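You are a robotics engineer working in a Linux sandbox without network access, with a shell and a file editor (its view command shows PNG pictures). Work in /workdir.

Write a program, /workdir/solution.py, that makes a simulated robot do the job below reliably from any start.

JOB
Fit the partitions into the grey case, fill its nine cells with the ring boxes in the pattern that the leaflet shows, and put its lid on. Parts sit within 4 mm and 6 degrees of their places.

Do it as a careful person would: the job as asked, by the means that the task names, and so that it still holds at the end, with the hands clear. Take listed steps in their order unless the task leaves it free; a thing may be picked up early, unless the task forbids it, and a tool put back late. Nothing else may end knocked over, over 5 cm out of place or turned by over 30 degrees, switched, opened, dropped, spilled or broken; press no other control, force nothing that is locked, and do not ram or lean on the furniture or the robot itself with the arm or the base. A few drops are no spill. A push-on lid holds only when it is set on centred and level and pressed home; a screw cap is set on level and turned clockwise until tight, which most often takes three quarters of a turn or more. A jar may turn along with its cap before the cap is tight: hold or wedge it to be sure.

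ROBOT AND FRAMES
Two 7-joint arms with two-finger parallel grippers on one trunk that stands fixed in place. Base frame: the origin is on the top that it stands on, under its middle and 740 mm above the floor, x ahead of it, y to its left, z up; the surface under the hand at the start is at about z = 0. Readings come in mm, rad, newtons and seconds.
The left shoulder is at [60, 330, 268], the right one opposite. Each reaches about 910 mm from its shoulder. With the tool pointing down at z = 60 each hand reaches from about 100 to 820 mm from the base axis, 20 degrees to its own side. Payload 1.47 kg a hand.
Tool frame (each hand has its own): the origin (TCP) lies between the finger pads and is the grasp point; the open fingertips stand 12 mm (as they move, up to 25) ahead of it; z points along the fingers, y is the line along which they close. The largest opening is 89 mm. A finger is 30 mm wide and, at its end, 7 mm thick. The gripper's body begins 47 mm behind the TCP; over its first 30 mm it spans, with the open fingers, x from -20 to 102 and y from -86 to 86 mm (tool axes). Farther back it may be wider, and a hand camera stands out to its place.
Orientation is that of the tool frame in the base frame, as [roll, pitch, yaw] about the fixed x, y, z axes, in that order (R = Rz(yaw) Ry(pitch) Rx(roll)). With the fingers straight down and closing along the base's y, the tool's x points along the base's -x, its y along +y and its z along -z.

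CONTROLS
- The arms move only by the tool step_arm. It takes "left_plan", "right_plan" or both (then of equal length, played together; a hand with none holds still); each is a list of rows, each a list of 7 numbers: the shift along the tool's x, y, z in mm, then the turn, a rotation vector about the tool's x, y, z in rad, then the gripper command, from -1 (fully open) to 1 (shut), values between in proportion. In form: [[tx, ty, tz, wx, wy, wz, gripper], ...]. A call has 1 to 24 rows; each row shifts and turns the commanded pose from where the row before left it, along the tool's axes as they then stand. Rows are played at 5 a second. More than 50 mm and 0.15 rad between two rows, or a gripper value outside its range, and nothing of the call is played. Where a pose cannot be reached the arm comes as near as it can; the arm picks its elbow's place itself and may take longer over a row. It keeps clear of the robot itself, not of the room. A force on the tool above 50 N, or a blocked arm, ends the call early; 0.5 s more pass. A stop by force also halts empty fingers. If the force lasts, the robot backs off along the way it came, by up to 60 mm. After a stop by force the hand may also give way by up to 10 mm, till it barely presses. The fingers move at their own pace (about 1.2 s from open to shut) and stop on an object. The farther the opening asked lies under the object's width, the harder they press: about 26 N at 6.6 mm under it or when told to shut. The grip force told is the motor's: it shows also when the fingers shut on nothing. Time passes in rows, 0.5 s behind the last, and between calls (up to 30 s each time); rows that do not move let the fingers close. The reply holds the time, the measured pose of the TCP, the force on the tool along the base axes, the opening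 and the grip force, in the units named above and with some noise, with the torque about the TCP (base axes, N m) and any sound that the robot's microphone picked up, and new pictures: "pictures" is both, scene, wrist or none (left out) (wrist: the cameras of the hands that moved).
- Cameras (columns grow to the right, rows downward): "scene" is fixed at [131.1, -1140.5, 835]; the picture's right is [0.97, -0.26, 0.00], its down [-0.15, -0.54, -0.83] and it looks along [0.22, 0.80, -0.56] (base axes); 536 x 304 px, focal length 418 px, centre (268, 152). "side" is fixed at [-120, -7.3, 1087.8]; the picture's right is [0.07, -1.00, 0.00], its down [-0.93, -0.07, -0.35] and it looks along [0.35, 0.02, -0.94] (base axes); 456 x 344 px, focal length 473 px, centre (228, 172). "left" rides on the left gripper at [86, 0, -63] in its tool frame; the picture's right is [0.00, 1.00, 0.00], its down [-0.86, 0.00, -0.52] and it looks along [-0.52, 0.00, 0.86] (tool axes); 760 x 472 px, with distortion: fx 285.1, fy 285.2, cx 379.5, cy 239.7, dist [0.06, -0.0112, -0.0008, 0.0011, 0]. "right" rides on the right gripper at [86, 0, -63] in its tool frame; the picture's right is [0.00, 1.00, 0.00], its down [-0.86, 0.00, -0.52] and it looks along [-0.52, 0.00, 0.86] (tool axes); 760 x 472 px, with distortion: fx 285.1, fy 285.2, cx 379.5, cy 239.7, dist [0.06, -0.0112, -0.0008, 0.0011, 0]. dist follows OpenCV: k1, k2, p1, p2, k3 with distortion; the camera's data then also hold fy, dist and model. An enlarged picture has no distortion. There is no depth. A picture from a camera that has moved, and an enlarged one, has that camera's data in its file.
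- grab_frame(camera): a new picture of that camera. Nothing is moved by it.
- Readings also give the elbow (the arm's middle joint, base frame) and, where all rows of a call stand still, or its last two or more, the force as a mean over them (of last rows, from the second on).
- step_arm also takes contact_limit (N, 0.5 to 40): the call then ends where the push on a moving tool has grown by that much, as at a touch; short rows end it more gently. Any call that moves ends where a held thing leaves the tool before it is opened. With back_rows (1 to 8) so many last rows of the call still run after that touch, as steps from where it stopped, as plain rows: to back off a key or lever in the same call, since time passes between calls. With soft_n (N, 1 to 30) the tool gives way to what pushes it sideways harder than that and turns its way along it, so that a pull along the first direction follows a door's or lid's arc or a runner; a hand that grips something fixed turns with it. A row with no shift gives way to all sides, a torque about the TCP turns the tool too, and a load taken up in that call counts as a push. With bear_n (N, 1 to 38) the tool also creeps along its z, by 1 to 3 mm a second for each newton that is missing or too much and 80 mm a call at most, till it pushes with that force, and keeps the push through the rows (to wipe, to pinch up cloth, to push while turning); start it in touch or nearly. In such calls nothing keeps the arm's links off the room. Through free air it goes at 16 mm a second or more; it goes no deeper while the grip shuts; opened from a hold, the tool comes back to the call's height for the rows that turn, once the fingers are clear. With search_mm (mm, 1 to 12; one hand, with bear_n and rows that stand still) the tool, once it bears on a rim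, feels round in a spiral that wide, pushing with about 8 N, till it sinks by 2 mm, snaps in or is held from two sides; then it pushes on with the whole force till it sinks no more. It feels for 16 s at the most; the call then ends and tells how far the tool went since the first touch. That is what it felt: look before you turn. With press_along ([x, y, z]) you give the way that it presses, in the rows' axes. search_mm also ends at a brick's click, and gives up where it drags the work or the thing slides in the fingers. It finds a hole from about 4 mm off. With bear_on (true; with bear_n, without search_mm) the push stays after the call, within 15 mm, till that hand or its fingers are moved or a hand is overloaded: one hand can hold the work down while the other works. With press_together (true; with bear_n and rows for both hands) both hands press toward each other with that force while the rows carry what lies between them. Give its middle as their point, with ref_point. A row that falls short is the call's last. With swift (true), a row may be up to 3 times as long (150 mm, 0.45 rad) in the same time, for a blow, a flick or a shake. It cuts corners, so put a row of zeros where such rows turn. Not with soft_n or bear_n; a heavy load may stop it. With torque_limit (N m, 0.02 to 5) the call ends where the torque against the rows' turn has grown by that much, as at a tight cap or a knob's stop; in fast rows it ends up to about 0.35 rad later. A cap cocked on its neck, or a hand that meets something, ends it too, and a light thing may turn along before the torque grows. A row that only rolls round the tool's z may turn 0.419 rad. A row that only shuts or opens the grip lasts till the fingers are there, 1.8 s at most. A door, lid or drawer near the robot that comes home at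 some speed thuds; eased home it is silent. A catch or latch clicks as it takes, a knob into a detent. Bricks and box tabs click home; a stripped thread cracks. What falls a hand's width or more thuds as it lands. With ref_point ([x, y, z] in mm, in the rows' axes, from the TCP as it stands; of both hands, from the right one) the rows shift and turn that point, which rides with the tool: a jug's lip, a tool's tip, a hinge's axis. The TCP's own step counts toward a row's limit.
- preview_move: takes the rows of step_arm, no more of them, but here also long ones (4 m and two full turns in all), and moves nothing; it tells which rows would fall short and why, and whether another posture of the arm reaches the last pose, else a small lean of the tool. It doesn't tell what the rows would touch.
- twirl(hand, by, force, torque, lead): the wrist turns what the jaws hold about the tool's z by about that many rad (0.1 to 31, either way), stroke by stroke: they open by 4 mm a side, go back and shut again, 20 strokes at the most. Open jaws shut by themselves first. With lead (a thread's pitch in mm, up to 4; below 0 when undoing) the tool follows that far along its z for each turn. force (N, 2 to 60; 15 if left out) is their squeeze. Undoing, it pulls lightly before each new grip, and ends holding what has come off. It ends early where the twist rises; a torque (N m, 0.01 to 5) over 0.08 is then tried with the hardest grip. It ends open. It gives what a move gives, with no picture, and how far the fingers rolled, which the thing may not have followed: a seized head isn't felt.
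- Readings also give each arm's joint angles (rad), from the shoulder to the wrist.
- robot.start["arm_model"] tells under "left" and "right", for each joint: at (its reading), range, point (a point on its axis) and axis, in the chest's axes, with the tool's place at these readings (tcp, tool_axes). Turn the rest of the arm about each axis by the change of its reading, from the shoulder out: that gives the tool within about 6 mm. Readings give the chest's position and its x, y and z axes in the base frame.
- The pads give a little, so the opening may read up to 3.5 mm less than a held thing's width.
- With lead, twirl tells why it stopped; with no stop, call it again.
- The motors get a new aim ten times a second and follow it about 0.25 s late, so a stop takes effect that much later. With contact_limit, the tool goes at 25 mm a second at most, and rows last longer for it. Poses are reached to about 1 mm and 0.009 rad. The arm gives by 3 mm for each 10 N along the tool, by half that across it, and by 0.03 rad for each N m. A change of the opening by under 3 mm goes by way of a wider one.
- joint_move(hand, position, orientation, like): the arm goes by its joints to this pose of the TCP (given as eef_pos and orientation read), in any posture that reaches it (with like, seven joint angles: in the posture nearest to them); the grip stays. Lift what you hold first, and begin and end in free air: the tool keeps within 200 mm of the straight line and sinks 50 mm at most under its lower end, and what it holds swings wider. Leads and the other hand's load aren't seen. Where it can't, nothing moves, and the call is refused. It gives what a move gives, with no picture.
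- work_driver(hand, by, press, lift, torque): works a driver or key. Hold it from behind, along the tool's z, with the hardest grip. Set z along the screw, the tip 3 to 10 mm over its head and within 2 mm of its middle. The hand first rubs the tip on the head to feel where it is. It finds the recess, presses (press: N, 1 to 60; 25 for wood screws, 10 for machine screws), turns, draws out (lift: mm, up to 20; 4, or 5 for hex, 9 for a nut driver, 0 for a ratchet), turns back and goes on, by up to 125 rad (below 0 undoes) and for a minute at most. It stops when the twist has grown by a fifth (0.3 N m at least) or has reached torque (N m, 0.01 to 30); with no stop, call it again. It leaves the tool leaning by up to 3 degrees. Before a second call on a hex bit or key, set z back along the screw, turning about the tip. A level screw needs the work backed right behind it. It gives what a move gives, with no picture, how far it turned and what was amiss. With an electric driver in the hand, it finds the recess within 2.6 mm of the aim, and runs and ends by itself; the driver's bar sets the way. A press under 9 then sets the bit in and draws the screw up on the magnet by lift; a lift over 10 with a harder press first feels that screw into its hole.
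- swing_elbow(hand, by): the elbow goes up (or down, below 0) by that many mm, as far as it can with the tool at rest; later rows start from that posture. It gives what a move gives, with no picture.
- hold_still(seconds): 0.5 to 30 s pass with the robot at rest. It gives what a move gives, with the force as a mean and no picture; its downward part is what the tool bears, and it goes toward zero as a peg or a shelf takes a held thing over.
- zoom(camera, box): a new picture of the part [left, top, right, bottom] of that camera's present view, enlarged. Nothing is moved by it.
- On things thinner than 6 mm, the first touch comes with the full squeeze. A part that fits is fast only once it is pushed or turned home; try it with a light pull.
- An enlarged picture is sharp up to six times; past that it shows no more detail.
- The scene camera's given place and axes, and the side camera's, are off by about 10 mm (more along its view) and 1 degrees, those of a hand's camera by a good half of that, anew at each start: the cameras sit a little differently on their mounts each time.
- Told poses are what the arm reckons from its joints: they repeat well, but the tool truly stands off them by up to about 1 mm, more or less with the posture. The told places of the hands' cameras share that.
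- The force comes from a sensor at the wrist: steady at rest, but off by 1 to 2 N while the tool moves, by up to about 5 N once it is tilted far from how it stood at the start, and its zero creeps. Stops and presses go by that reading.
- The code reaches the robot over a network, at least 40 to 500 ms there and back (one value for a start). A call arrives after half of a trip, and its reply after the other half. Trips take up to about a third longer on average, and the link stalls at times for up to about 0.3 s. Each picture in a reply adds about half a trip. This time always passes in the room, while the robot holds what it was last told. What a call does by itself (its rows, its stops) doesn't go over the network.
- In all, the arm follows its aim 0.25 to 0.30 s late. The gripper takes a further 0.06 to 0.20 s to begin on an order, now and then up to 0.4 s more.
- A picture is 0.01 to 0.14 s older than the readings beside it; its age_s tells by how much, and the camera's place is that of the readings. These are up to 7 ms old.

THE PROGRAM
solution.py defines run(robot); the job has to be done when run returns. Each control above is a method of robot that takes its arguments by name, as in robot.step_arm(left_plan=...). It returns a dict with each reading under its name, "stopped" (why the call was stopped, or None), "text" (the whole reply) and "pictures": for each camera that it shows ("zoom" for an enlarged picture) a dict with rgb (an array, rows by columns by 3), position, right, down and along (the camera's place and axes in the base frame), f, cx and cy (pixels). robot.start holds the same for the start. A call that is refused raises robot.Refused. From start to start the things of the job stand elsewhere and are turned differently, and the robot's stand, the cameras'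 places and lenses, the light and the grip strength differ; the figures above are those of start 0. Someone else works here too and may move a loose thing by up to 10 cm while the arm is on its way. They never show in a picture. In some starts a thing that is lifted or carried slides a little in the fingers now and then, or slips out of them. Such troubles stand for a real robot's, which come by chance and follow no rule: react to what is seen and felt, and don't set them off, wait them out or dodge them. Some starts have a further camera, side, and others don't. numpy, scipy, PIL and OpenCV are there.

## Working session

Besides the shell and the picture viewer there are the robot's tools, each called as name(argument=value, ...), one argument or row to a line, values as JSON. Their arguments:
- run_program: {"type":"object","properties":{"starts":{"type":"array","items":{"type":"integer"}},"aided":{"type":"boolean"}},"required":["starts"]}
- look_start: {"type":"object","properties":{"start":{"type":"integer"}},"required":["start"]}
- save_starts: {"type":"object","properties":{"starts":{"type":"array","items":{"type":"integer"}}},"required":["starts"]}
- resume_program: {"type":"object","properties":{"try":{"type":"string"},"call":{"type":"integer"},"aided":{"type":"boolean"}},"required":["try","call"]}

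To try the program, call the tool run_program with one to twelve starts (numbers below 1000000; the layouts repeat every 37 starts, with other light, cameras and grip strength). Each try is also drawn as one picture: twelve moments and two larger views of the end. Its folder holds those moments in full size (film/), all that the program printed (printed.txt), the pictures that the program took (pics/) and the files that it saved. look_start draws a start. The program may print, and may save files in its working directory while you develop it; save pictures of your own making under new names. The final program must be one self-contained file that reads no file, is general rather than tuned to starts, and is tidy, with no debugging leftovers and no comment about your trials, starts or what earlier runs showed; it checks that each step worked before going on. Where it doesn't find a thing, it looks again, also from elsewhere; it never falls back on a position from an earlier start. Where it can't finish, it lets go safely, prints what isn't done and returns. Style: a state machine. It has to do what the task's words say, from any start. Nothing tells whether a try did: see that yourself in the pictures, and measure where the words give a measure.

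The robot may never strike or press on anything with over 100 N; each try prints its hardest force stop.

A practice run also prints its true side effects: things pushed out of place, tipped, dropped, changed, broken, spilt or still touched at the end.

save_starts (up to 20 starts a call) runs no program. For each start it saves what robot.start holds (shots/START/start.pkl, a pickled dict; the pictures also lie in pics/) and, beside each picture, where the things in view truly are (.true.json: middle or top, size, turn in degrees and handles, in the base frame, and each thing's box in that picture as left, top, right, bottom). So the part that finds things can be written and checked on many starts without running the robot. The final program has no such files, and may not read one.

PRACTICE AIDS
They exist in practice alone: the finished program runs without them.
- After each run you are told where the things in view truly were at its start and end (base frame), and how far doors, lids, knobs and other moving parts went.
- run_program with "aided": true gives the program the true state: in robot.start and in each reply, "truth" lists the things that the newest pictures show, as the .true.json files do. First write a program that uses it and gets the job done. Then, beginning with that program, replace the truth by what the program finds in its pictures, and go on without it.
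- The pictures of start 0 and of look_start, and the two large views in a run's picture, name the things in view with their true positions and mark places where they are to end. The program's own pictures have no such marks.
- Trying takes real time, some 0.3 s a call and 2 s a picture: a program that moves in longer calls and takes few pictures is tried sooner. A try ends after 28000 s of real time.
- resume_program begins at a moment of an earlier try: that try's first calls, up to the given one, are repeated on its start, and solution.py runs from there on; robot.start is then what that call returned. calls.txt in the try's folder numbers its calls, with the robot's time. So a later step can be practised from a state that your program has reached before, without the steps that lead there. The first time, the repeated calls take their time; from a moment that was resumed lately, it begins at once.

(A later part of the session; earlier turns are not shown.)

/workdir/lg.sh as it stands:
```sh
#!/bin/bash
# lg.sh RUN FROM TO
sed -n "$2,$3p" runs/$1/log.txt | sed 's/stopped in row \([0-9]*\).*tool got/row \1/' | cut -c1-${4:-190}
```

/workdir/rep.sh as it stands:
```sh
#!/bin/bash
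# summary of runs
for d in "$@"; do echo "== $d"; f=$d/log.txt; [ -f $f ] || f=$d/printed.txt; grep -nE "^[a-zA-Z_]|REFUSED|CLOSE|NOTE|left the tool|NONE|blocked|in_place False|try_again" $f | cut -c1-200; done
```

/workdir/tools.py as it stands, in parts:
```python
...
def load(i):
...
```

run_program(
  starts=[11,12,13,14,17,18,19,21,22,23,24,25],
  aided=true,
)

```text
start 11: the program ran to its end; ended at 475 s after 278 calls; force stops 0; side effects: none; picture: runs/040_start11/film.png
truly, at the start (base frame, mm): long partition middle [229.0, -315.0, 17.0], turned -90.0 degrees; short partition middle [297.0, -315.0, 17.0], turned -90.0 degrees; long partition middle [263.0, -315.0, 17.0], turned -90.0 degrees; short partition middle [331.0, -315.0, 17.0], turned -90.0 degrees; red ring box middle [150.0, 155.0, 20.0], turned -176.0 degrees; green ring box middle [195.0, 64.0, 20.0], turned -72.0 degrees; blue ring box middle [457.0, 319.0, 20.0], turned 113.0 degrees; cream ring box middle [305.0, 339.0, 20.0], turned 132.0 degrees; yellow ring box middle [294.0, 181.0, 20.0], turned 58.0 degrees; cream ring box middle [425.0, 175.0, 20.0], turned 78.0 degrees; blue ring box middle [203.0, 315.0, 20.0], turned 16.0 degrees; green ring box middle [153.0, -27.0, 20.0], turned -55.0 degrees; red ring box middle [273.0, 98.0, 20.0], turned 145.0 degrees; window lid middle [510.0, -353.0, 24.0], turned -149.0 degrees; case leaflet middle [625.0, 16.0, 133.0], turned -88.0 degrees; trade case middle [365.0, -60.0, 13.0], turned -90.0 degrees
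truly, at the end (base frame, mm): long partition middle [337.0, -59.0, 14.0], turned -90.0 degrees; short partition middle [365.0, -25.0, 14.0], turned 0.0 degrees; long partition middle [393.0, -59.0, 14.0], turned -90.0 degrees; short partition middle [364.0, -93.0, 14.0], turned 0.0 degrees; red ring box middle [308.0, 8.0, 23.0], turned 90.0 degrees; green ring box middle [308.0, -59.0, 23.0], turned -91.0 degrees; blue ring box middle [422.0, 8.0, 23.0], turned 89.0 degrees; cream ring box middle [365.0, -128.0, 23.0], turned 89.0 degrees; yellow ring box middle [368.0, -61.0, 23.0], turned 88.0 degrees; cream ring box middle [366.0, 10.0, 23.0], turned 90.0 degrees; blue ring box middle [308.0, -128.0, 23.0], turned -92.0 degrees; green ring box middle [423.0, -59.0, 23.0], turned -91.0 degrees; red ring box middle [421.0, -128.0, 23.0], turned 89.0 degrees; window lid middle [365.0, -59.0, 41.0], turned -90.0 degrees
staged_carry: staged
The case is packed and its lid is on.
END t 475 calls 278 pics 72 cpu 48 box offs [1.6 1.6 1.  1.6 3.  1.  1.2 1.8 1.2]

start 12: the program ran to its end; ended at 578 s after 292 calls; force stops 0; side effects: none; picture: runs/040_start12/film.png
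truly, at the start (base frame, mm): long partition middle [229.0, -365.0, 17.0], turned -90.0 degrees; short partition middle [297.0, -365.0, 17.0], turned -90.0 degrees; long partition middle [263.0, -365.0, 17.0], turned -90.0 degrees; short partition middle [330.0, -357.0, 17.0], turned -90.0 degrees; red ring box middle [224.0, 170.0, 20.0], turned 179.0 degrees; green ring box middle [440.0, 251.0, 20.0], turned -159.0 degrees; blue ring box middle [265.0, 52.0, 20.0], turned -164.0 degrees; cream ring box middle [356.0, 181.0, 20.0], turned -145.0 degrees; yellow ring box middle [345.0, 95.0, 20.0], turned 8.0 degrees; cream ring box middle [121.0, 243.0, 20.0], turned -179.0 degrees; blue ring box middle [122.0, -44.0, 20.0], turned -61.0 degrees; green ring box middle [206.0, -146.0, 20.0], turned -134.0 degrees; red ring box middle [399.0, 326.0, 20.0], turned 81.0 degrees; window lid middle [530.0, -424.0, 24.0], turned -63.0 degrees; case leaflet middle [588.0, -36.0, 133.0], turned -84.0 degrees; trade case middle [365.0, -110.0, 13.0], turned -90.0 degrees
truly, at the end (base frame, mm): long partition middle [336.0, -109.0, 14.0], turned -90.0 degrees; short partition middle [365.0, -144.0, 14.0], turned 0.0 degrees; long partition middle [392.0, -109.0, 14.0], turned -90.0 degrees; short partition middle [364.0, -75.0, 14.0], turned 0.0 degrees; red ring box middle [419.0, -177.0, 23.0], turned 90.0 degrees; green ring box middle [308.0, -110.0, 23.0], turned 90.0 degrees; blue ring box middle [420.0, -42.0, 23.0], turned 90.0 degrees; cream ring box middle [362.0, -42.0, 23.0], turned -90.0 degrees; yellow ring box middle [363.0, -112.0, 23.0], turned -90.0 degrees; cream ring box middle [362.0, -178.0, 23.0], turned -91.0 degrees; blue ring box middle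 [307.0, -178.0, 23.0], turned -97.0 degrees; green ring box middle [420.0, -110.0, 23.0], turned -90.0 degrees; red ring box middle [307.0, -40.0, 23.0], turned -90.0 degrees; window lid middle [363.0, -108.0, 41.0], turned -90.0 degrees
reach: the green ring box is no longer between the fingers
approach: the green ring box is not where it was
verify: the yellow ring box does not sit right
staged_carry: staged
The case is packed and its lid is on.
END t 578 calls 292 pics 71 cpu 46 box offs [0.6 0.6 1.3 1.3 2.5 0.6 0.6 0.6 0.6]

start 13: the program ran to its end; ended at 528 s after 288 calls; force stops 0; side effects: none; picture: runs/040_start13/film.png
truly, at the start (base frame, mm): long partition middle [229.0, -115.0, 17.0], turned -90.0 degrees; short partition middle [297.0, -115.0, 17.0], turned -90.0 degrees; long partition middle [263.0, -115.0, 17.0], turned -90.0 degrees; short partition middle [331.0, -115.0, 17.0], turned -90.0 degrees; red ring box middle [282.0, 347.0, 20.0], turned 89.0 degrees; green ring box middle [389.0, 368.0, 20.0], turned 24.0 degrees; blue ring box middle [145.0, 501.0, 20.0], turned 27.0 degrees; cream ring box middle [201.0, 190.0, 20.0], turned 113.0 degrees; yellow ring box middle [423.0, 452.0, 20.0], turned -70.0 degrees; cream ring box middle [561.0, 532.0, 20.0], turned 63.0 degrees; blue ring box middle [473.0, 315.0, 20.0], turned 92.0 degrees; green ring box middle [359.0, 289.0, 20.0], turned -143.0 degrees; red ring box middle [267.0, 500.0, 20.0], turned 163.0 degrees; window lid middle [505.0, -156.0, 24.0], turned -157.0 degrees; trade case middle [365.0, 140.0, 13.0], turned -90.0 degrees; case leaflet middle [624.0, 220.0, 133.0], turned -90.0 degrees
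truly, at the end (base frame, mm): long partition middle [336.0, 139.0, 14.0], turned -90.0 degrees; short partition middle [365.0, 173.0, 14.0], turned 0.0 degrees; long partition middle [392.0, 139.0, 14.0], turned -90.0 degrees; short partition middle [364.0, 105.0, 14.0], turned 0.0 degrees; red ring box middle [309.0, 209.0, 23.0], turned 90.0 degrees; green ring box middle [308.0, 139.0, 23.0], turned 90.0 degrees; blue ring box middle [308.0, 71.0, 23.0], turned -91.0 degrees; cream ring box middle [365.0, 71.0, 23.0], turned 90.0 degrees; yellow ring box middle [365.0, 140.0, 23.0], turned -90.0 degrees; cream ring box middle [366.0, 206.0, 23.0], turned 90.0 degrees; blue ring box middle [422.0, 207.0, 23.0], turned 90.0 degrees; green ring box middle [422.0, 140.0, 23.0], turned -90.0 degrees; red ring box middle [422.0, 70.0, 23.0], turned 90.0 degrees; window lid middle [364.0, 140.0, 41.0], turned -90.0 degrees
reach: the green ring box is no longer between the fingers
approach: the green ring box is not where it was
staged_carry: staged
The case is packed and its lid is on.
END t 528 calls 288 pics 72 cpu 51 box offs [0.8 1.2 2.  2.  1.  0.8 2.1 0.2 0.2]

start 14: the program ran to its end; ended at 491 s after 275 calls; force stops 0; side effects: none; picture: runs/040_start14/film.png
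truly, at the start (base frame, mm): long partition middle [179.0, -265.0, 17.0], turned -90.0 degrees; short partition middle [247.0, -265.0, 17.0], turned -90.0 degrees; long partition middle [213.0, -265.0, 17.0], turned -90.0 degrees; short partition middle [281.0, -265.0, 17.0], turned -90.0 degrees; red ring box middle [341.0, 311.0, 20.0], turned -89.0 degrees; green ring box middle [389.0, 243.0, 20.0], turned -7.0 degrees; blue ring box middle [155.0, -4.0, 20.0], turned 56.0 degrees; cream ring box middle [127.0, 83.0, 20.0], turned 20.0 degrees; yellow ring box middle [255.0, 258.0, 20.0], turned 157.0 degrees; cream ring box middle [421.0, 466.0, 20.0], turned -66.0 degrees; blue ring box middle [170.0, 254.0, 20.0], turned 47.0 degrees; green ring box middle [400.0, 157.0, 20.0], turned -133.0 degrees; red ring box middle [234.0, 408.0, 20.0], turned -85.0 degrees; window lid middle [468.0, -318.0, 24.0], turned -95.0 degrees; trade case middle [315.0, -10.0, 13.0], turned -90.0 degrees; case leaflet middle [567.0, 74.0, 133.0], turned -87.0 degrees
truly, at the end (base frame, mm): long partition middle [287.0, -11.0, 14.0], turned -90.0 degrees; short partition middle [314.0, -45.0, 14.0], turned 0.0 degrees; long partition middle [343.0, -11.0, 14.0], turned -90.0 degrees; short partition middle [314.0, 23.0, 14.0], turned 0.0 degrees; red ring box middle [371.0, -80.0, 23.0], turned -90.0 degrees; green ring box middle [372.0, -12.0, 23.0], turned -90.0 degrees; blue ring box middle [372.0, 57.0, 23.0], turned 90.0 degrees; cream ring box middle [315.0, 58.0, 23.0], turned 90.0 degrees; yellow ring box middle [316.0, -11.0, 23.0], turned 90.0 degrees; cream ring box middle [314.0, -78.0, 23.0], turned -90.0 degrees; blue ring box middle [261.0, -78.0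, 23.0], turned 90.0 degrees; green ring box middle [259.0, -12.0, 23.0], turned -90.0 degrees; red ring box middle [260.0, 57.0, 23.0], turned -90.0 degrees; window lid middle [316.0, -10.0, 41.0], turned -90.0 degrees
staged_carry: staged
The case is packed and its lid is on.
END t 491 calls 275 pics 68 cpu 48 box offs [2.  2.  1.2 0.8 1.8 0.2 0.8 1.2 2.8]

start 17: the program ran to its end; ended at 625 s after 294 calls; force stops 0; side effects: none; picture: runs/040_start17/film.png
truly, at the start (base frame, mm): long partition middle [229.0, -215.0, 17.0], turned -90.0 degrees; short partition middle [297.0, -215.0, 17.0], turned -90.0 degrees; long partition middle [263.0, -215.0, 17.0], turned -90.0 degrees; short partition middle [331.0, -215.0, 17.0], turned -90.0 degrees; red ring box middle [127.0, 85.0, 20.0], turned -31.0 degrees; green ring box middle [451.0, 385.0, 20.0], turned -47.0 degrees; blue ring box middle [486.0, 91.0, 20.0], turned 94.0 degrees; cream ring box middle [273.0, 268.0, 20.0], turned -149.0 degrees; yellow ring box middle [488.0, 510.0, 20.0], turned -33.0 degrees; cream ring box middle [358.0, 310.0, 20.0], turned -56.0 degrees; blue ring box middle [291.0, 404.0, 20.0], turned -74.0 degrees; green ring box middle [462.0, 221.0, 20.0], turned -161.0 degrees; red ring box middle [152.0, 227.0, 20.0], turned 84.0 degrees; window lid middle [515.0, -254.0, 24.0], turned 74.0 degrees; case leaflet middle [626.0, 152.0, 133.0], turned -92.0 degrees; trade case middle [365.0, 40.0, 13.0], turned -90.0 degrees
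truly, at the end (base frame, mm): long partition middle [336.0, 39.0, 14.0], turned -90.0 degrees; short partition middle [365.0, 73.0, 14.0], turned 0.0 degrees; long partition middle [392.0, 39.0, 14.0], turned -90.0 degrees; short partition middle [365.0, 5.0, 14.0], turned 0.0 degrees; red ring box middle [421.0, -29.0, 23.0], turned -90.0 degrees; green ring box middle [307.0, 39.0, 23.0], turned -90.0 degrees; blue ring box middle [422.0, 108.0, 23.0], turned 90.0 degrees; cream ring box middle [366.0, 107.0, 23.0], turned -90.0 degrees; yellow ring box middle [364.0, 40.0, 23.0], turned -90.0 degrees; cream ring box middle [366.0, -28.0, 23.0], turned -90.0 degrees; blue ring box middle [309.0, -29.0, 23.0], turned -90.0 degrees; green ring box middle [421.0, 38.0, 23.0], turned -90.0 degrees; red ring box middle [310.0, 108.0, 23.0], turned 90.0 degrees; window lid middle [365.0, 40.0, 41.0], turned 90.0 degrees
search: no way was found for the left arm
reach: the red ring box is no longer between the fingers
approach: the red ring box is not where it was
staged_carry: staged
The case is packed and its lid is on.
END t 625 calls 294 pics 73 cpu 47 box offs [2.  1.2 1.2 1.8 1.  1.2 2.  1.6 0.8]

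start 18: the program ran to its end; ended at 528 s after 289 calls; force stops 0; side effects: none; picture: runs/040_start18/film.png
truly, at the start (base frame, mm): long partition middle [229.0, -315.0, 17.0], turned -90.0 degrees; short partition middle [297.0, -315.0, 17.0], turned -90.0 degrees; long partition middle [263.0, -315.0, 17.0], turned -90.0 degrees; short partition middle [331.0, -315.0, 17.0], turned -90.0 degrees; red ring box middle [271.0, 192.0, 20.0], turned 115.0 degrees; green ring box middle [509.0, 272.0, 20.0], turned -42.0 degrees; blue ring box middle [214.0, -47.0, 20.0], turned 40.0 degrees; cream ring box middle [241.0, 346.0, 20.0], turned -3.0 degrees; yellow ring box middle [354.0, 267.0, 20.0], turned -12.0 degrees; cream ring box middle [345.0, 333.0, 20.0], turned -167.0 degrees; blue ring box middle [394.0, 121.0, 20.0], turned -39.0 degrees; green ring box middle [241.0, 111.0, 20.0], turned 76.0 degrees; red ring box middle [78.0, 118.0, 20.0], turned -134.0 degrees; window lid middle [486.0, -365.0, 24.0], turned 20.0 degrees; case leaflet middle [592.0, -5.0, 133.0], turned -95.0 degrees; trade case middle [365.0, -60.0, 13.0], turned -90.0 degrees
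truly, at the end (base frame, mm): long partition middle [337.0, -60.0, 14.0], turned -90.0 degrees; short partition middle [365.0, -26.0, 14.0], turned 0.0 degrees; long partition middle [393.0, -60.0, 14.0], turned -90.0 degrees; short partition middle [365.0, -94.0, 14.0], turned 0.0 degrees; red ring box middle [422.0, -129.0, 23.0], turned 90.0 degrees; green ring box middle [421.0, -60.0, 23.0], turned -91.0 degrees; blue ring box middle [308.0, -128.0, 23.0], turned 90.0 degrees; cream ring box middle [366.0, 8.0, 23.0], turned -90.0 degrees; yellow ring box middle [365.0, -61.0, 23.0], turned -90.0 degrees; cream ring box middle [365.0, -129.0, 23.0], turned 90.0 degrees; blue ring box middle [421.0, 8.0, 23.0], turned -90.0 degrees; green ring box middle [308.0, -60.0, 23.0], turned 90.0 degrees; red ring box middle [308.0, 8.0, 23.0], turned -90.0 degrees; window lid middle [365.0, -60.0, 41.0], turned 90.0 degrees
staged_carry: staged
The case is packed and its lid is on.
END t 528 calls 289 pics 71 cpu 51 box offs [0.2 1.  1.  0.2 1.2 1.  0.8 1.2 0.8]

start 19: the program ran to its end; ended at 713 s after 347 calls; force stops 0; side effects: none; picture: runs/040_start19/film.png
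truly, at the start (base frame, mm): long partition middle [229.0, -315.0, 17.0], turned -90.0 degrees; short partition middle [297.0, -315.0, 17.0], turned -90.0 degrees; long partition middle [263.0, -315.0, 17.0], turned -90.0 degrees; short partition middle [331.0, -315.0, 17.0], turned -90.0 degrees; red ring box middle [206.0, 288.0, 20.0], turned -146.0 degrees; green ring box middle [266.0, 140.0, 20.0], turned 173.0 degrees; blue ring box middle [172.0, -202.0, 20.0], turned -44.0 degrees; cream ring box middle [177.0, 142.0, 20.0], turned -41.0 degrees; yellow ring box middle [371.0, 176.0, 20.0], turned 166.0 degrees; cream ring box middle [225.0, 394.0, 20.0], turned 139.0 degrees; blue ring box middle [226.0, 3.0, 20.0], turned -80.0 degrees; green ring box middle [489.0, -29.0, 20.0], turned -82.0 degrees; red ring box middle [330.0, 407.0, 20.0], turned 35.0 degrees; window lid middle [587.0, -382.0, 24.0], turned -171.0 degrees; trade case middle [365.0, -60.0, 13.0], turned -90.0 degrees; case leaflet middle [624.0, 20.0, 133.0], turned -90.0 degrees
truly, at the end (base frame, mm): long partition middle [337.0, -60.0, 14.0], turned -90.0 degrees; short partition middle [365.0, -26.0, 14.0], turned 0.0 degrees; long partition middle [393.0, -60.0, 14.0], turned -90.0 degrees; short partition middle [366.0, -94.0, 14.0], turned 0.0 degrees; red ring box middle [310.0, 10.0, 23.0], turned -90.0 degrees; green ring box middle [421.0, -59.0, 23.0], turned 90.0 degrees; blue ring box middle [308.0, -128.0, 23.0], turned -90.0 degrees; cream ring box middle [368.0, 10.0, 23.0], turned -90.0 degrees; yellow ring box middle [365.0, -58.0, 23.0], turned 90.0 degrees; cream ring box middle [367.0, -128.0, 23.0], turned -90.0 degrees; blue ring box middle [422.0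, 10.0, 23.0], turned -90.0 degrees; green ring box middle [310.0, -58.0, 23.0], turned -90.0 degrees; red ring box middle [420.0, -126.0, 23.0], turned -90.0 degrees; window lid middle [366.0, -58.0, 41.0], turned -90.0 degrees
staged_carry: staged
The case is packed and its lid is on.
END t 713 calls 347 pics 85 cpu 51 box offs [1.8 0.8 1.9 2.9 1.8 2.3 1.8 1.8 1.8]

start 21: the program ran to its end; ended at 523 s after 276 calls; force stops 0; side effects: none; picture: runs/040_start21/film.png
truly, at the start (base frame, mm): long partition middle [179.0, -265.0, 17.0], turned -90.0 degrees; short partition middle [247.0, -265.0, 17.0], turned -90.0 degrees; long partition middle [213.0, -265.0, 17.0], turned -90.0 degrees; short partition middle [281.0, -265.0, 17.0], turned -90.0 degrees; red ring box middle [145.0, -25.0, 20.0], turned 164.0 degrees; green ring box middle [242.0, 423.0, 20.0], turned -22.0 degrees; blue ring box middle [140.0, 118.0, 20.0], turned -70.0 degrees; cream ring box middle [353.0, 449.0, 20.0], turned 177.0 degrees; yellow ring box middle [400.0, 177.0, 20.0], turned -38.0 degrees; cream ring box middle [380.0, 301.0, 20.0], turned -60.0 degrees; blue ring box middle [295.0, 193.0, 20.0], turned 6.0 degrees; green ring box middle [226.0, 241.0, 20.0], turned -99.0 degrees; red ring box middle [224.0, 340.0, 20.0], turned 103.0 degrees; window lid middle [515.0, -326.0, 24.0], turned 158.0 degrees; case leaflet middle [574.0, 54.0, 133.0], turned -90.0 degrees; trade case middle [315.0, -10.0, 13.0], turned -90.0 degrees
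truly, at the end (base frame, mm): long partition middle [287.0, -11.0, 14.0], turned -90.0 degrees; short partition middle [315.0, -45.0, 14.0], turned 0.0 degrees; long partition middle [343.0, -11.0, 14.0], turned -90.0 degrees; short partition middle [315.0, 23.0, 14.0], turned 0.0 degrees; red ring box middle [373.0, -80.0, 23.0], turned 90.0 degrees; green ring box middle [259.0, -11.0, 23.0], turned -90.0 degrees; blue ring box middle [259.0, -77.0, 23.0], turned -90.0 degrees; cream ring box middle [316.0, -79.0, 23.0], turned 90.0 degrees; yellow ring box middle [315.0, -11.0, 23.0], turned -90.0 degrees; cream ring box middle [316.0, 58.0, 23.0], turned -90.0 degrees; blue ring box middle [371.0, 60.0, 23.0], turned -90.0 degrees; green ring box middle [372.0, -8.0, 23.0], turned -90.0 degrees; red ring box middle [261.0, 58.0, 23.0], turned 90.0 degrees; window lid middle [316.0, -10.0, 41.0], turned -90.0 degrees
The case is packed and its lid is on.
END t 522 calls 276 pics 66 cpu 42 box offs [2.  3.2 1.6 1.6 0.2 0.2 2.5 0.8 2. ]

start 22: the program ran to its end; ended at 543 s after 301 calls; force stops 0; side effects: none; picture: runs/040_start22/film.png
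truly, at the start (base frame, mm): long partition middle [229.0, -315.0, 17.0], turned -90.0 degrees; short partition middle [297.0, -315.0, 17.0], turned -90.0 degrees; long partition middle [263.0, -315.0, 17.0], turned -90.0 degrees; short partition middle [331.0, -315.0, 17.0], turned -90.0 degrees; red ring box middle [248.0, 264.0, 20.0], turned 0.0 degrees; green ring box middle [439.0, 108.0, 20.0], turned 99.0 degrees; blue ring box middle [613.0, 300.0, 20.0], turned 83.0 degrees; cream ring box middle [262.0, 115.0, 20.0], turned 95.0 degrees; yellow ring box middle [416.0, 351.0, 20.0], turned 26.0 degrees; cream ring box middle [126.0, 166.0, 20.0], turned 113.0 degrees; blue ring box middle [200.0, -89.0, 20.0], turned 69.0 degrees; green ring box middle [112.0, 46.0, 20.0], turned 73.0 degrees; red ring box middle [267.0, 411.0, 20.0], turned -112.0 degrees; window lid middle [557.0, -371.0, 24.0], turned 138.0 degrees; trade case middle [365.0, -60.0, 13.0], turned -90.0 degrees; case leaflet middle [616.0, 23.0, 133.0], turned -91.0 degrees
truly, at the end (base frame, mm): long partition middle [337.0, -60.0, 14.0], turned -90.0 degrees; short partition middle [364.0, -26.0, 14.0], turned -1.0 degrees; long partition middle [393.0, -60.0, 14.0], turned -90.0 degrees; short partition middle [365.0, -94.0, 14.0], turned 0.0 degrees; red ring box middle [423.0, -128.0, 23.0], turned -90.0 degrees; green ring box middle [423.0, -61.0, 23.0], turned 90.0 degrees; blue ring box middle [310.0, -128.0, 23.0], turned -90.0 degrees; cream ring box middle [367.0, 10.0, 23.0], turned 90.0 degrees; yellow ring box middle [366.0, -60.0, 23.0], turned -90.0 degrees; cream ring box middle [366.0, -126.0, 23.0], turned 90.0 degrees; blue ring box middle [423.0, 7.0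, 23.0], turned 90.0 degrees; green ring box middle [312.0, -59.0, 23.0], turned 90.0 degrees; red ring box middle [310.0, 8.0, 23.0], turned -90.0 degrees; window lid middle [364.0, -60.0, 41.0], turned -90.0 degrees
reach: the green ring box is no longer between the fingers
approach: the green ring box is not where it was
The case is packed and its lid is on.
END t 543 calls 301 pics 73 cpu 46 box offs [2.5 2.5 2.2 3.  1.2 2.5 1.2 3.4 1.6]

start 23: the program ran to its end; ended at 762 s after 343 calls; force stops 0; side effects: none; picture: runs/040_start23/film.png
truly, at the start (base frame, mm): long partition middle [229.0, -215.0, 17.0], turned -90.0 degrees; short partition middle [297.0, -215.0, 17.0], turned -90.0 degrees; long partition middle [263.0, -215.0, 17.0], turned -90.0 degrees; short partition middle [331.0, -215.0, 17.0], turned -90.0 degrees; red ring box middle [56.0, 125.0, 20.0], turned -127.0 degrees; green ring box middle [460.0, 346.0, 20.0], turned 175.0 degrees; blue ring box middle [346.0, 388.0, 20.0], turned 53.0 degrees; cream ring box middle [264.0, 279.0, 20.0], turned -107.0 degrees; yellow ring box middle [211.0, 43.0, 20.0], turned 70.0 degrees; cream ring box middle [400.0, 268.0, 20.0], turned 79.0 degrees; blue ring box middle [512.0, 417.0, 20.0], turned -155.0 degrees; green ring box middle [377.0, 188.0, 20.0], turned 31.0 degrees; red ring box middle [186.0, 443.0, 20.0], turned -37.0 degrees; window lid middle [539.0, -252.0, 24.0], turned 69.0 degrees; case leaflet middle [624.0, 120.0, 133.0], turned -90.0 degrees; trade case middle [365.0, 40.0, 13.0], turned -90.0 degrees
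truly, at the end (base frame, mm): long partition middle [337.0, 40.0, 14.0], turned -90.0 degrees; short partition middle [365.0, 73.0, 14.0], turned 0.0 degrees; long partition middle [393.0, 40.0, 14.0], turned -90.0 degrees; short partition middle [366.0, 6.0, 14.0], turned -180.0 degrees; red ring box middle [423.0, -27.0, 23.0], turned -90.0 degrees; green ring box middle [309.0, 39.0, 23.0], turned 90.0 degrees; blue ring box middle [310.0, -29.0, 23.0], turned -90.0 degrees; cream ring box middle [366.0, 108.0, 23.0], turned -90.0 degrees; yellow ring box middle [365.0, 41.0, 23.0], turned 90.0 degrees; cream ring box middle [367.0, -29.0, 23.0], turned 90.0 degrees; blue ring box middle [422.0, 106.0, 23.0], turned 90.0 degrees; green ring box middle [423.0, 41.0, 23.0], turned -90.0 degrees; red ring box middle [310.0, 107.0, 23.0], turned -90.0 degrees; window lid middle [366.0, 41.0, 41.0], turned 90.0 degrees
staged_carry: the left arm was stopped on its way
staged_carry: staged
The case is packed and its lid is on.
END t 762 calls 343 pics 82 cpu 59 box offs [1.9 2.2 2.2 0.8 1.3 1.1 1.9 0.8 1.1]

start 24: the program ran to its end; ended at 530 s after 273 calls; force stops 0; side effects: none; picture: runs/040_start24/film.png
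truly, at the start (base frame, mm): long partition middle [179.0, -315.0, 17.0], turned -90.0 degrees; short partition middle [247.0, -315.0, 17.0], turned -90.0 degrees; long partition middle [213.0, -315.0, 17.0], turned -90.0 degrees; short partition middle [281.0, -315.0, 17.0], turned -90.0 degrees; red ring box middle [353.0, 174.0, 20.0], turned 170.0 degrees; green ring box middle [110.0, 228.0, 20.0], turned -145.0 degrees; blue ring box middle [132.0, -151.0, 20.0], turned -170.0 degrees; cream ring box middle [402.0, 356.0, 20.0], turned 130.0 degrees; yellow ring box middle [394.0, 104.0, 20.0], turned 28.0 degrees; cream ring box middle [262.0, 284.0, 20.0], turned -2.0 degrees; blue ring box middle [267.0, 383.0, 20.0], turned -21.0 degrees; green ring box middle [143.0, -58.0, 20.0], turned 39.0 degrees; red ring box middle [229.0, 130.0, 20.0], turned 125.0 degrees; window lid middle [454.0, -333.0, 24.0], turned -162.0 degrees; case leaflet middle [565.0, 78.0, 133.0], turned -89.0 degrees; trade case middle [315.0, -60.0, 13.0], turned -90.0 degrees
truly, at the end (base frame, mm): long partition middle [286.0, -60.0, 14.0], turned 90.0 degrees; short partition middle [314.0, -94.0, 14.0], turned 0.0 degrees; long partition middle [343.0, -60.0, 14.0], turned -90.0 degrees; short partition middle [315.0, -25.0, 14.0], turned 0.0 degrees; red ring box middle [371.0, -127.0, 23.0], turned 90.0 degrees; green ring box middle [259.0, -62.0, 23.0], turned -90.0 degrees; blue ring box middle [371.0, 10.0, 23.0], turned -90.0 degrees; cream ring box middle [315.0, 10.0, 23.0], turned 90.0 degrees; yellow ring box middle [314.0, -59.0, 23.0], turned 90.0 degrees; cream ring box middle [315.0, -127.0, 23.0], turned -90.0 degrees; blue ring box middle [259.0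, -128.0, 23.0], turned -90.0 degrees; green ring box middle [371.0, -59.0, 23.0], turned 90.0 degrees; red ring box middle [258.0, 9.0, 23.0], turned 90.0 degrees; window lid middle [314.0, -59.0, 41.0], turned -90.0 degrees
staged_carry: staged
The case is packed and its lid is on.
END t 530 calls 273 pics 68 cpu 46 box offs [1.1 1.1 1.1 2.1 1.1 1.1 1.1 2.1 0.5]

start 25: the program ran to its end; ended at 565 s after 276 calls; force stops 0; side effects: none; picture: runs/040_start25/film.png
truly, at the start (base frame, mm): long partition middle [229.0, -315.0, 17.0], turned -90.0 degrees; short partition middle [297.0, -315.0, 17.0], turned -90.0 degrees; long partition middle [263.0, -315.0, 17.0], turned -90.0 degrees; short partition middle [331.0, -315.0, 17.0], turned -90.0 degrees; red ring box middle [484.0, 379.0, 20.0], turned -78.0 degrees; green ring box middle [327.0, 351.0, 20.0], turned 15.0 degrees; blue ring box middle [150.0, -83.0, 20.0], turned 142.0 degrees; cream ring box middle [228.0, 174.0, 20.0], turned -20.0 degrees; yellow ring box middle [352.0, 265.0, 20.0], turned -11.0 degrees; cream ring box middle [456.0, 238.0, 20.0], turned 36.0 degrees; blue ring box middle [315.0, 156.0, 20.0], turned 36.0 degrees; green ring box middle [432.0, 124.0, 20.0], turned 136.0 degrees; red ring box middle [233.0, 352.0, 20.0], turned 127.0 degrees; window lid middle [516.0, -365.0, 24.0], turned -6.0 degrees; trade case middle [365.0, -60.0, 13.0], turned -90.0 degrees; case leaflet middle [624.0, 20.0, 133.0], turned -90.0 degrees
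truly, at the end (base frame, mm): long partition middle [337.0, -59.0, 14.0], turned -90.0 degrees; short partition middle [365.0, -25.0, 14.0], turned 0.0 degrees; long partition middle [393.0, -59.0, 14.0], turned -90.0 degrees; short partition middle [364.0, -93.0, 14.0], turned 0.0 degrees; red ring box middle [422.0, -128.0, 23.0], turned -90.0 degrees; green ring box middle [311.0, -60.0, 23.0], turned -90.0 degrees; blue ring box middle [423.0, 8.0, 23.0], turned 90.0 degrees; cream ring box middle [367.0, -126.0, 23.0], turned -90.0 degrees; yellow ring box middle [367.0, -59.0, 23.0], turned -90.0 degrees; cream ring box middle [366.0, 9.0, 23.0], turned 90.0 degrees; blue ring box middle [310.0, -128.0, 23.0], turned -90.0 degrees; green ring box middle [423.0, -59.0, 23.0], turned 91.0 degrees; red ring box middle [309.0, 10.0, 23.0], turned 90.0 degrees; window lid middle [366.0, -58.0, 41.0], turned 90.0 degrees
staged_carry: staged
The case is packed and its lid is on.
END t 565 calls 276 pics 68 cpu 46 box offs [2.5 2.2 2.5 1.6 2.2 2.5 1.  1.6 1.6]
```

```bash
cd /workdir && python - <<'E'
import pickle
L=pickle.load(open('runs/040_start12/log2.pkl','rb'))
for i,r in enumerate(L):
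    if r and i>52:
        print(i,r['state'],[(x['centre'],x['yaw']) for x in r['truth'] if x['name'].startswith('blue') and x['centre'][0]<330 and x['centre'][1]<-150],[(x['centre'],x['tilt']) for x in r['truth'] if 'lid' in x['name']])
E
n=$(grep -n "STAGED" runs/040_start12/log.txt | cut -d: -f1); ./lg.sh 040_start12 $n $((n+60)) 170; python t_stat.py runs/038_* runs/040_*; ./rep.sh runs/040_* | grep -v "staged\|packed\|END\|no longer\|not where\|NONE"
```

```text
53 line_up [] [([530.0, -424.0, 24.0], 0)]
54 line_up [] [([530.0, -424.0, 24.0], 0)]
55 verify [] [([530.0, -424.0, 24.0], 0)]
56 approach [] [([530.0, -424.0, 24.0], 0)]
57 reach [] [([530.0, -424.0, 24.0], 0)]
58 line_up [([308.0, -177.0, 75.0], -90.0)] [([530.0, -424.0, 24.0], 0)]
59 verify [([308.0, -177.0, 23.0], -90.0)] [([530.0, -424.0, 24.0], 0)]
60 inspect [([308.0, -177.0, 23.0], -90.0)] [([530.0, -424.0, 24.0], 0)]
61 approach [([308.0, -177.0, 23.0], -90.0)] [([530.0, -424.0, 24.0], 0)]
62 reach [([308.0, -177.0, 23.0], -90.0)] [([530.0, -424.0, 24.0], 0)]
63 search [([305.0, -177.0, 23.0], -95.0)] [([412.0, -218.0, 50.0], 13)]
64 examine [([305.0, -177.0, 23.0], -95.0)] [([412.0, -218.0, 50.0], 13)]
65 examine [([305.0, -177.0, 23.0], -95.0)] [([412.0, -218.0, 50.0], 13)]
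66 examine [([305.0, -177.0, 23.0], -95.0)] [([412.0, -218.0, 50.0], 13)]
67 examine [([305.0, -177.0, 23.0], -95.0)] [([412.0, -218.0, 50.0], 13)]
68 approach [([305.0, -177.0, 23.0], -95.0)] [([412.0, -218.0, 50.0], 13)]
69 line_up [([307.0, -178.0, 23.0], -97.0)] [([363.0, -109.0, 74.0], 0)]
70 verify [([307.0, -178.0, 23.0], -97.0)] [([363.0, -108.0, 41.0], 0)]
    STAGED fall of lid [  57.2 -108.6   20. ] [ 0.   0.  19.7]
staged_carry: staged
[517s #267] recover
[517s #267] choose
[517s #267] search
    pic 63 call 269 tool [ 528.8 -439.9  240.5]
    saw 0, known 13
[519s #269] examine
    pic 64 call 271 tool [ 446.  -292.9  205.6]
    pic 65 call 273 tool [ 446.3 -137.9  205.4]
    pic 66 call 275 tool [ 410.4 -200.5  180.5]
    pic 67 call 277 tool [ 411.7 -230.5  180.9]
    saw 0, known 13
    saw 5, known 13
    saw 3, known 13
    saw 3, known 13
    saw 2, known 13
    sighting [ 412.  -215.4   36. ] yaw 76.0 tilt 0.0
    last part lid [ 410.8 -216.5   41. ] yaw 75.9 tilt 12.5 err [-1.2  1.5  1. ] yaw -0.1 []
    cpu 4.6
[542s #277] choose
    -> lid at (0, 0) in the case: right cost 1.2 from [ 410.8 -216.5   41. ] yaw 75.9 tilt 12.5 grasp [ 0.   0.  41.5] w 22.0 open 40.0 tilt 0
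[542s #277] approach
    pic 68 call 281 tool [ 409.3 -225.2  156.7]
    measure lid: [ 411.  -216.4   41.2] yaw 75.9 tilt 12.6 err [-1.   1.6  1.2] yaw -0.1
    saw 3, known 14
[553s #281] reach
[557s #282] grasp
[562s #284] carry
[564s #285] line_up
    pic 69 call 287 tool [ 362.4 -108.7  107.3]
    held: [ 362.7 -109.1   65.2] yaw 90.3 tilt 0.0 err [-0.3 -0.1  1.2] yaw 0.3 vs expected [-0.5 -0.4 -0.1] yaw -0.1 tilt 0.1
[565s #287] set_lid
    #288 stopped step_arm: row 12 pos [ 363.7 -108.9   73.8] F [ 0.5 -0.1  1.1] w 22.1
    lowered: gap 0.7 F [ 0.5 -0.1  1.1] T [-5. 14.  5.]
[569s #288] release
[572s #290] verify
    pic 70 call 291 tool [ 361.8 -108.1  133.9]
    measure lid: [ 362.8 -108.3   32.1] yaw 90.3 tilt 0.2 err [-0.2 -0.3  1.1] yaw 0.3
    in_place True: [0.9 0.7 1.1] yaw -0.0 tilt 0.2
[572s #291] choose
    -> lid at (0, 0) in the case: right cost 1.2 from [ 362.8 -108.3   32.1] yaw 90.3 tilt 0.2 grasp [ 0.   0.  41.5] w 22.0 open 40.0 tilt 0
[572s #291] finish
The case is packed and its lid is on.
END t 578 calls 292 pics 71 cpu 46 box offs [0.6 0.6 1.3 1.3 2.5 0.6 0.6 0.6 0.6]
runs/038_start5 line_up ['13'] [-0.4, 1.4] median [-0.8  -0.65]
runs/040_start19 line_up ['39'] [0.2, 1.3] median [ 0.  -0.8]
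runs/040_start19 line_up ['43'] [2.0, 0.4] median [ 0.  -0.8]
runs/040_start19 verify ['44'] [1.8, 0.6] median [ 0.  -0.8]
runs/040_start19 verify ['48'] [1.3, 3.7] median [ 0.  -0.8]
runs/040_start19 verify ['70'] [0.6, 1.3] median [ 0.  -0.8]
runs/040_start19 verify ['73'] [2.3, 1.3] median [ 0.  -0.8]
case jumps [0.54 1.3  1.71 2.11 4.68] 517
verify off [1.21 1.95 2.48 2.76 3.19] 177 [1.06 0.88]
verify rel. error [0.61 1.21 1.74 2.05 3.08]
== runs/040_start11
== runs/040_start12
282:    in_place False: [-2.5  1.   0. ] yaw -0.4 tilt 0.0
283:verify: the yellow ring box does not sit right
== runs/040_start13
446:    #272 CLOSE joint_move left wall 247 leaflet 230 deviation 25 q [0.63 0.01 0.06 2.17 0.   0.96 2.61]
== runs/040_start14
330:    #208 CLOSE joint_move left wall 198 leaflet 280 deviation 20 q [ 0.69 -0.05  0.36  2.49  0.03  0.7  -0.55]
== runs/040_start17
6:    #6 CLOSE joint_move right wall 236 leaflet 287 deviation 36 q [ 1.58 -0.01 -0.71  2.03 -0.01  1.12  2.44]
83:    #23 REFUSED joint_move left [ 12.4 -24.7 240.2] it found no way there; nothing moved
84:    #26 REFUSED joint_move left [ 12.4 -24.7 240.2] it found no way there; nothing moved
85:    #28 REFUSED joint_move left [ 12.4 -24.7 240.2] it found no way there; nothing moved
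86:    #29 REFUSED joint_move left [ 12.4 -24.7 240.2] it found no way there; nothing moved
87:search: no way was found for the left arm
234:    #134 CLOSE joint_move right wall 237 leaflet 444 deviation 21 q [ 1.73 -0.01 -0.32  2.38 -0.01  0.78  1.96]
== runs/040_start18
68:    #21 CLOSE joint_move left wall 58 leaflet 412 deviation 37 q [ 2.67 -0.91 -0.3   1.98 -0.26  2.03  1.58]
69:    #22 CLOSE joint_move left wall 33 leaflet 347 deviation 43 q [ 2.59 -1.25 -0.46  2.75 -0.44  1.61  1.63]
== runs/040_start19
375:    in_place False: [ 1.5 -2.4  0. ] yaw -0.6 tilt 0.0
381:    in_place False: [ 4.3 -0.6  0. ] yaw -0.2 tilt 0.0
385:    in_place False: [ 1.5 -2.4  0. ] yaw -0.6 tilt 0.0
408:    in_place False: [ 2.6 -0.8  0. ] yaw -0.2 tilt 0.0
436:    in_place False: [-2.4 -1.4  0. ] yaw -0.1 tilt 0.0
438:    in_place False: [-2.8 -1.1  0. ] yaw -0.1 tilt 0.0
440:    in_place False: [-2.7 -0.8  0. ] yaw -0.3 tilt 0.0
446:    in_place False: [-1.9 -2.3  0. ] yaw -0.1 tilt 0.0
454:    in_place False: [-2.4 -1.4  0. ] yaw -0.1 tilt 0.0
477:    in_place False: [-2.4 -1.3  0. ] yaw 0.4 tilt 0.0
500:    in_place False: [-3.1 -1.   0. ] yaw 0.1 tilt 0.0
== runs/040_start21
324:    #201 CLOSE joint_move right wall 130 leaflet 232 deviation 39 q [ 0.64 -0.02 -0.1   1.8   0.    1.31 -0.25]
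374:    in_place False: [-2.3 -3.1  0. ] yaw -0.8 tilt 0.0
392:    in_place False: [-2.3 -3.1  0. ] yaw -0.8 tilt 0.0
== runs/040_start22
415:    in_place False: [ 0.9 -2.8  0. ] yaw -0.1 tilt 0.0
423:    in_place False: [ 0.9 -2.8  0. ] yaw -0.1 tilt 0.0
== runs/040_start23
138:    #77 stopped joint_move: stopped (left hand): the held thing left the tool; the commanded pose is now the measured one pos [368.1   0.1  88.3] F [ 0.7  0.1 -0.4] w 0.0
413:    in_place False: [-2.1 -1.7  0. ] yaw -0.3 tilt 0.0
419:    in_place False: [ 0.2 -4.5  0. ] yaw 0.2 tilt 0.0
429:    in_place False: [-2.1 -1.7  0. ] yaw -0.3 tilt 0.0
452:    in_place False: [ 0.  -4.3  0. ] yaw 0.0 tilt 0.0
506:    #312 CLOSE joint_move right wall 250 leaflet 358 deviation 21 q [ 0.93  0.   -0.05  1.71  0.    1.44  2.44]
520:    #327 CLOSE joint_move right wall 250 leaflet 240 deviation 21 q [ 0.93  0.02 -0.2   2.16  0.01  0.96 -0.85]
== runs/040_start24
29:    #15 CLOSE joint_move left wall 128 leaflet 289 deviation 28 q [ 1.81  0.02 -0.82  2.    0.02  1.13 -0.24]
== runs/040_start25
```

```bash
cd /workdir && ls && wc -l src/*.py && cat mkdev.sh mkfinal.sh && ls runs | tail -30
```

```text
dev.py
e1.py
e2.py
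e3.py
e4.py
e5.py
e6.py
e7.py
e8.py
fake.py
lg.sh
mk.sh
mk2.sh
mk3.sh
mkdev.sh
mkexp.sh
mkfinal.sh
mkresume.py
mkstage.sh
mont.py
pics
rep.sh
rep2.sh
rep3.py
runs
shots
solution.py
src
stage.py
start0
t1.py
t_a.py
t_b.py
t_b2.py
t_box.py
t_c.py
t_cal.py
t_case.py
t_cj.py
t_cj2.py
t_d.py
t_e.py
t_ex.py
t_ex2.py
t_ex3.py
t_ex4.py
t_f.py
t_flat.py
t_guard.py
t_h.py
t_hp.py
t_ik.py
t_lid.py
t_m.py
t_m2.py
t_meas.py
t_p.py
t_p12.py
t_plan.py
t_reach.py
t_route.py
t_route2.py
t_seam.py
t_sk.py
t_stat.py
t_track.py
t_track2.py
tail.py
tmp
tools.py
xlib.py
   115 src/a_geom.py
    94 src/b_kin.py
   182 src/c_room.py
   107 src/d_arm.py
   237 src/e_parts.py
   155 src/f_plan.py
   153 src/g_view.py
   155 src/h_fit.py
    82 src/i_see.py
    78 src/j_boxes.py
   108 src/k_flat.py
   150 src/k_loose.py
    91 src/l_survey.py
   565 src/m_job.py
  2272 total
#!/bin/bash
cd /workdir; cat src/[a-m]_*.py tail.py > solution.py; python -m pyflakes solution.py 2>/dev/null; python -c "import ast;ast.parse(open('solution.py').read())"
#!/bin/bash
cd /workdir; cat src/[a-m]_*.py > solution.py; python -c "import ast;ast.parse(open('solution.py').read())"
033_start67
034_start0
034_start6
035_start0
035_start6
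036_start0
036_start6
037_start0
037_start2
037_start6
037_start7
038_start10
038_start3
038_start4
038_start5
038_start8
038_start9
039_start5
040_start11
040_start12
040_start13
040_start14
040_start17
040_start18
040_start19
040_start21
040_start22
040_start23
040_start24
040_start25
```

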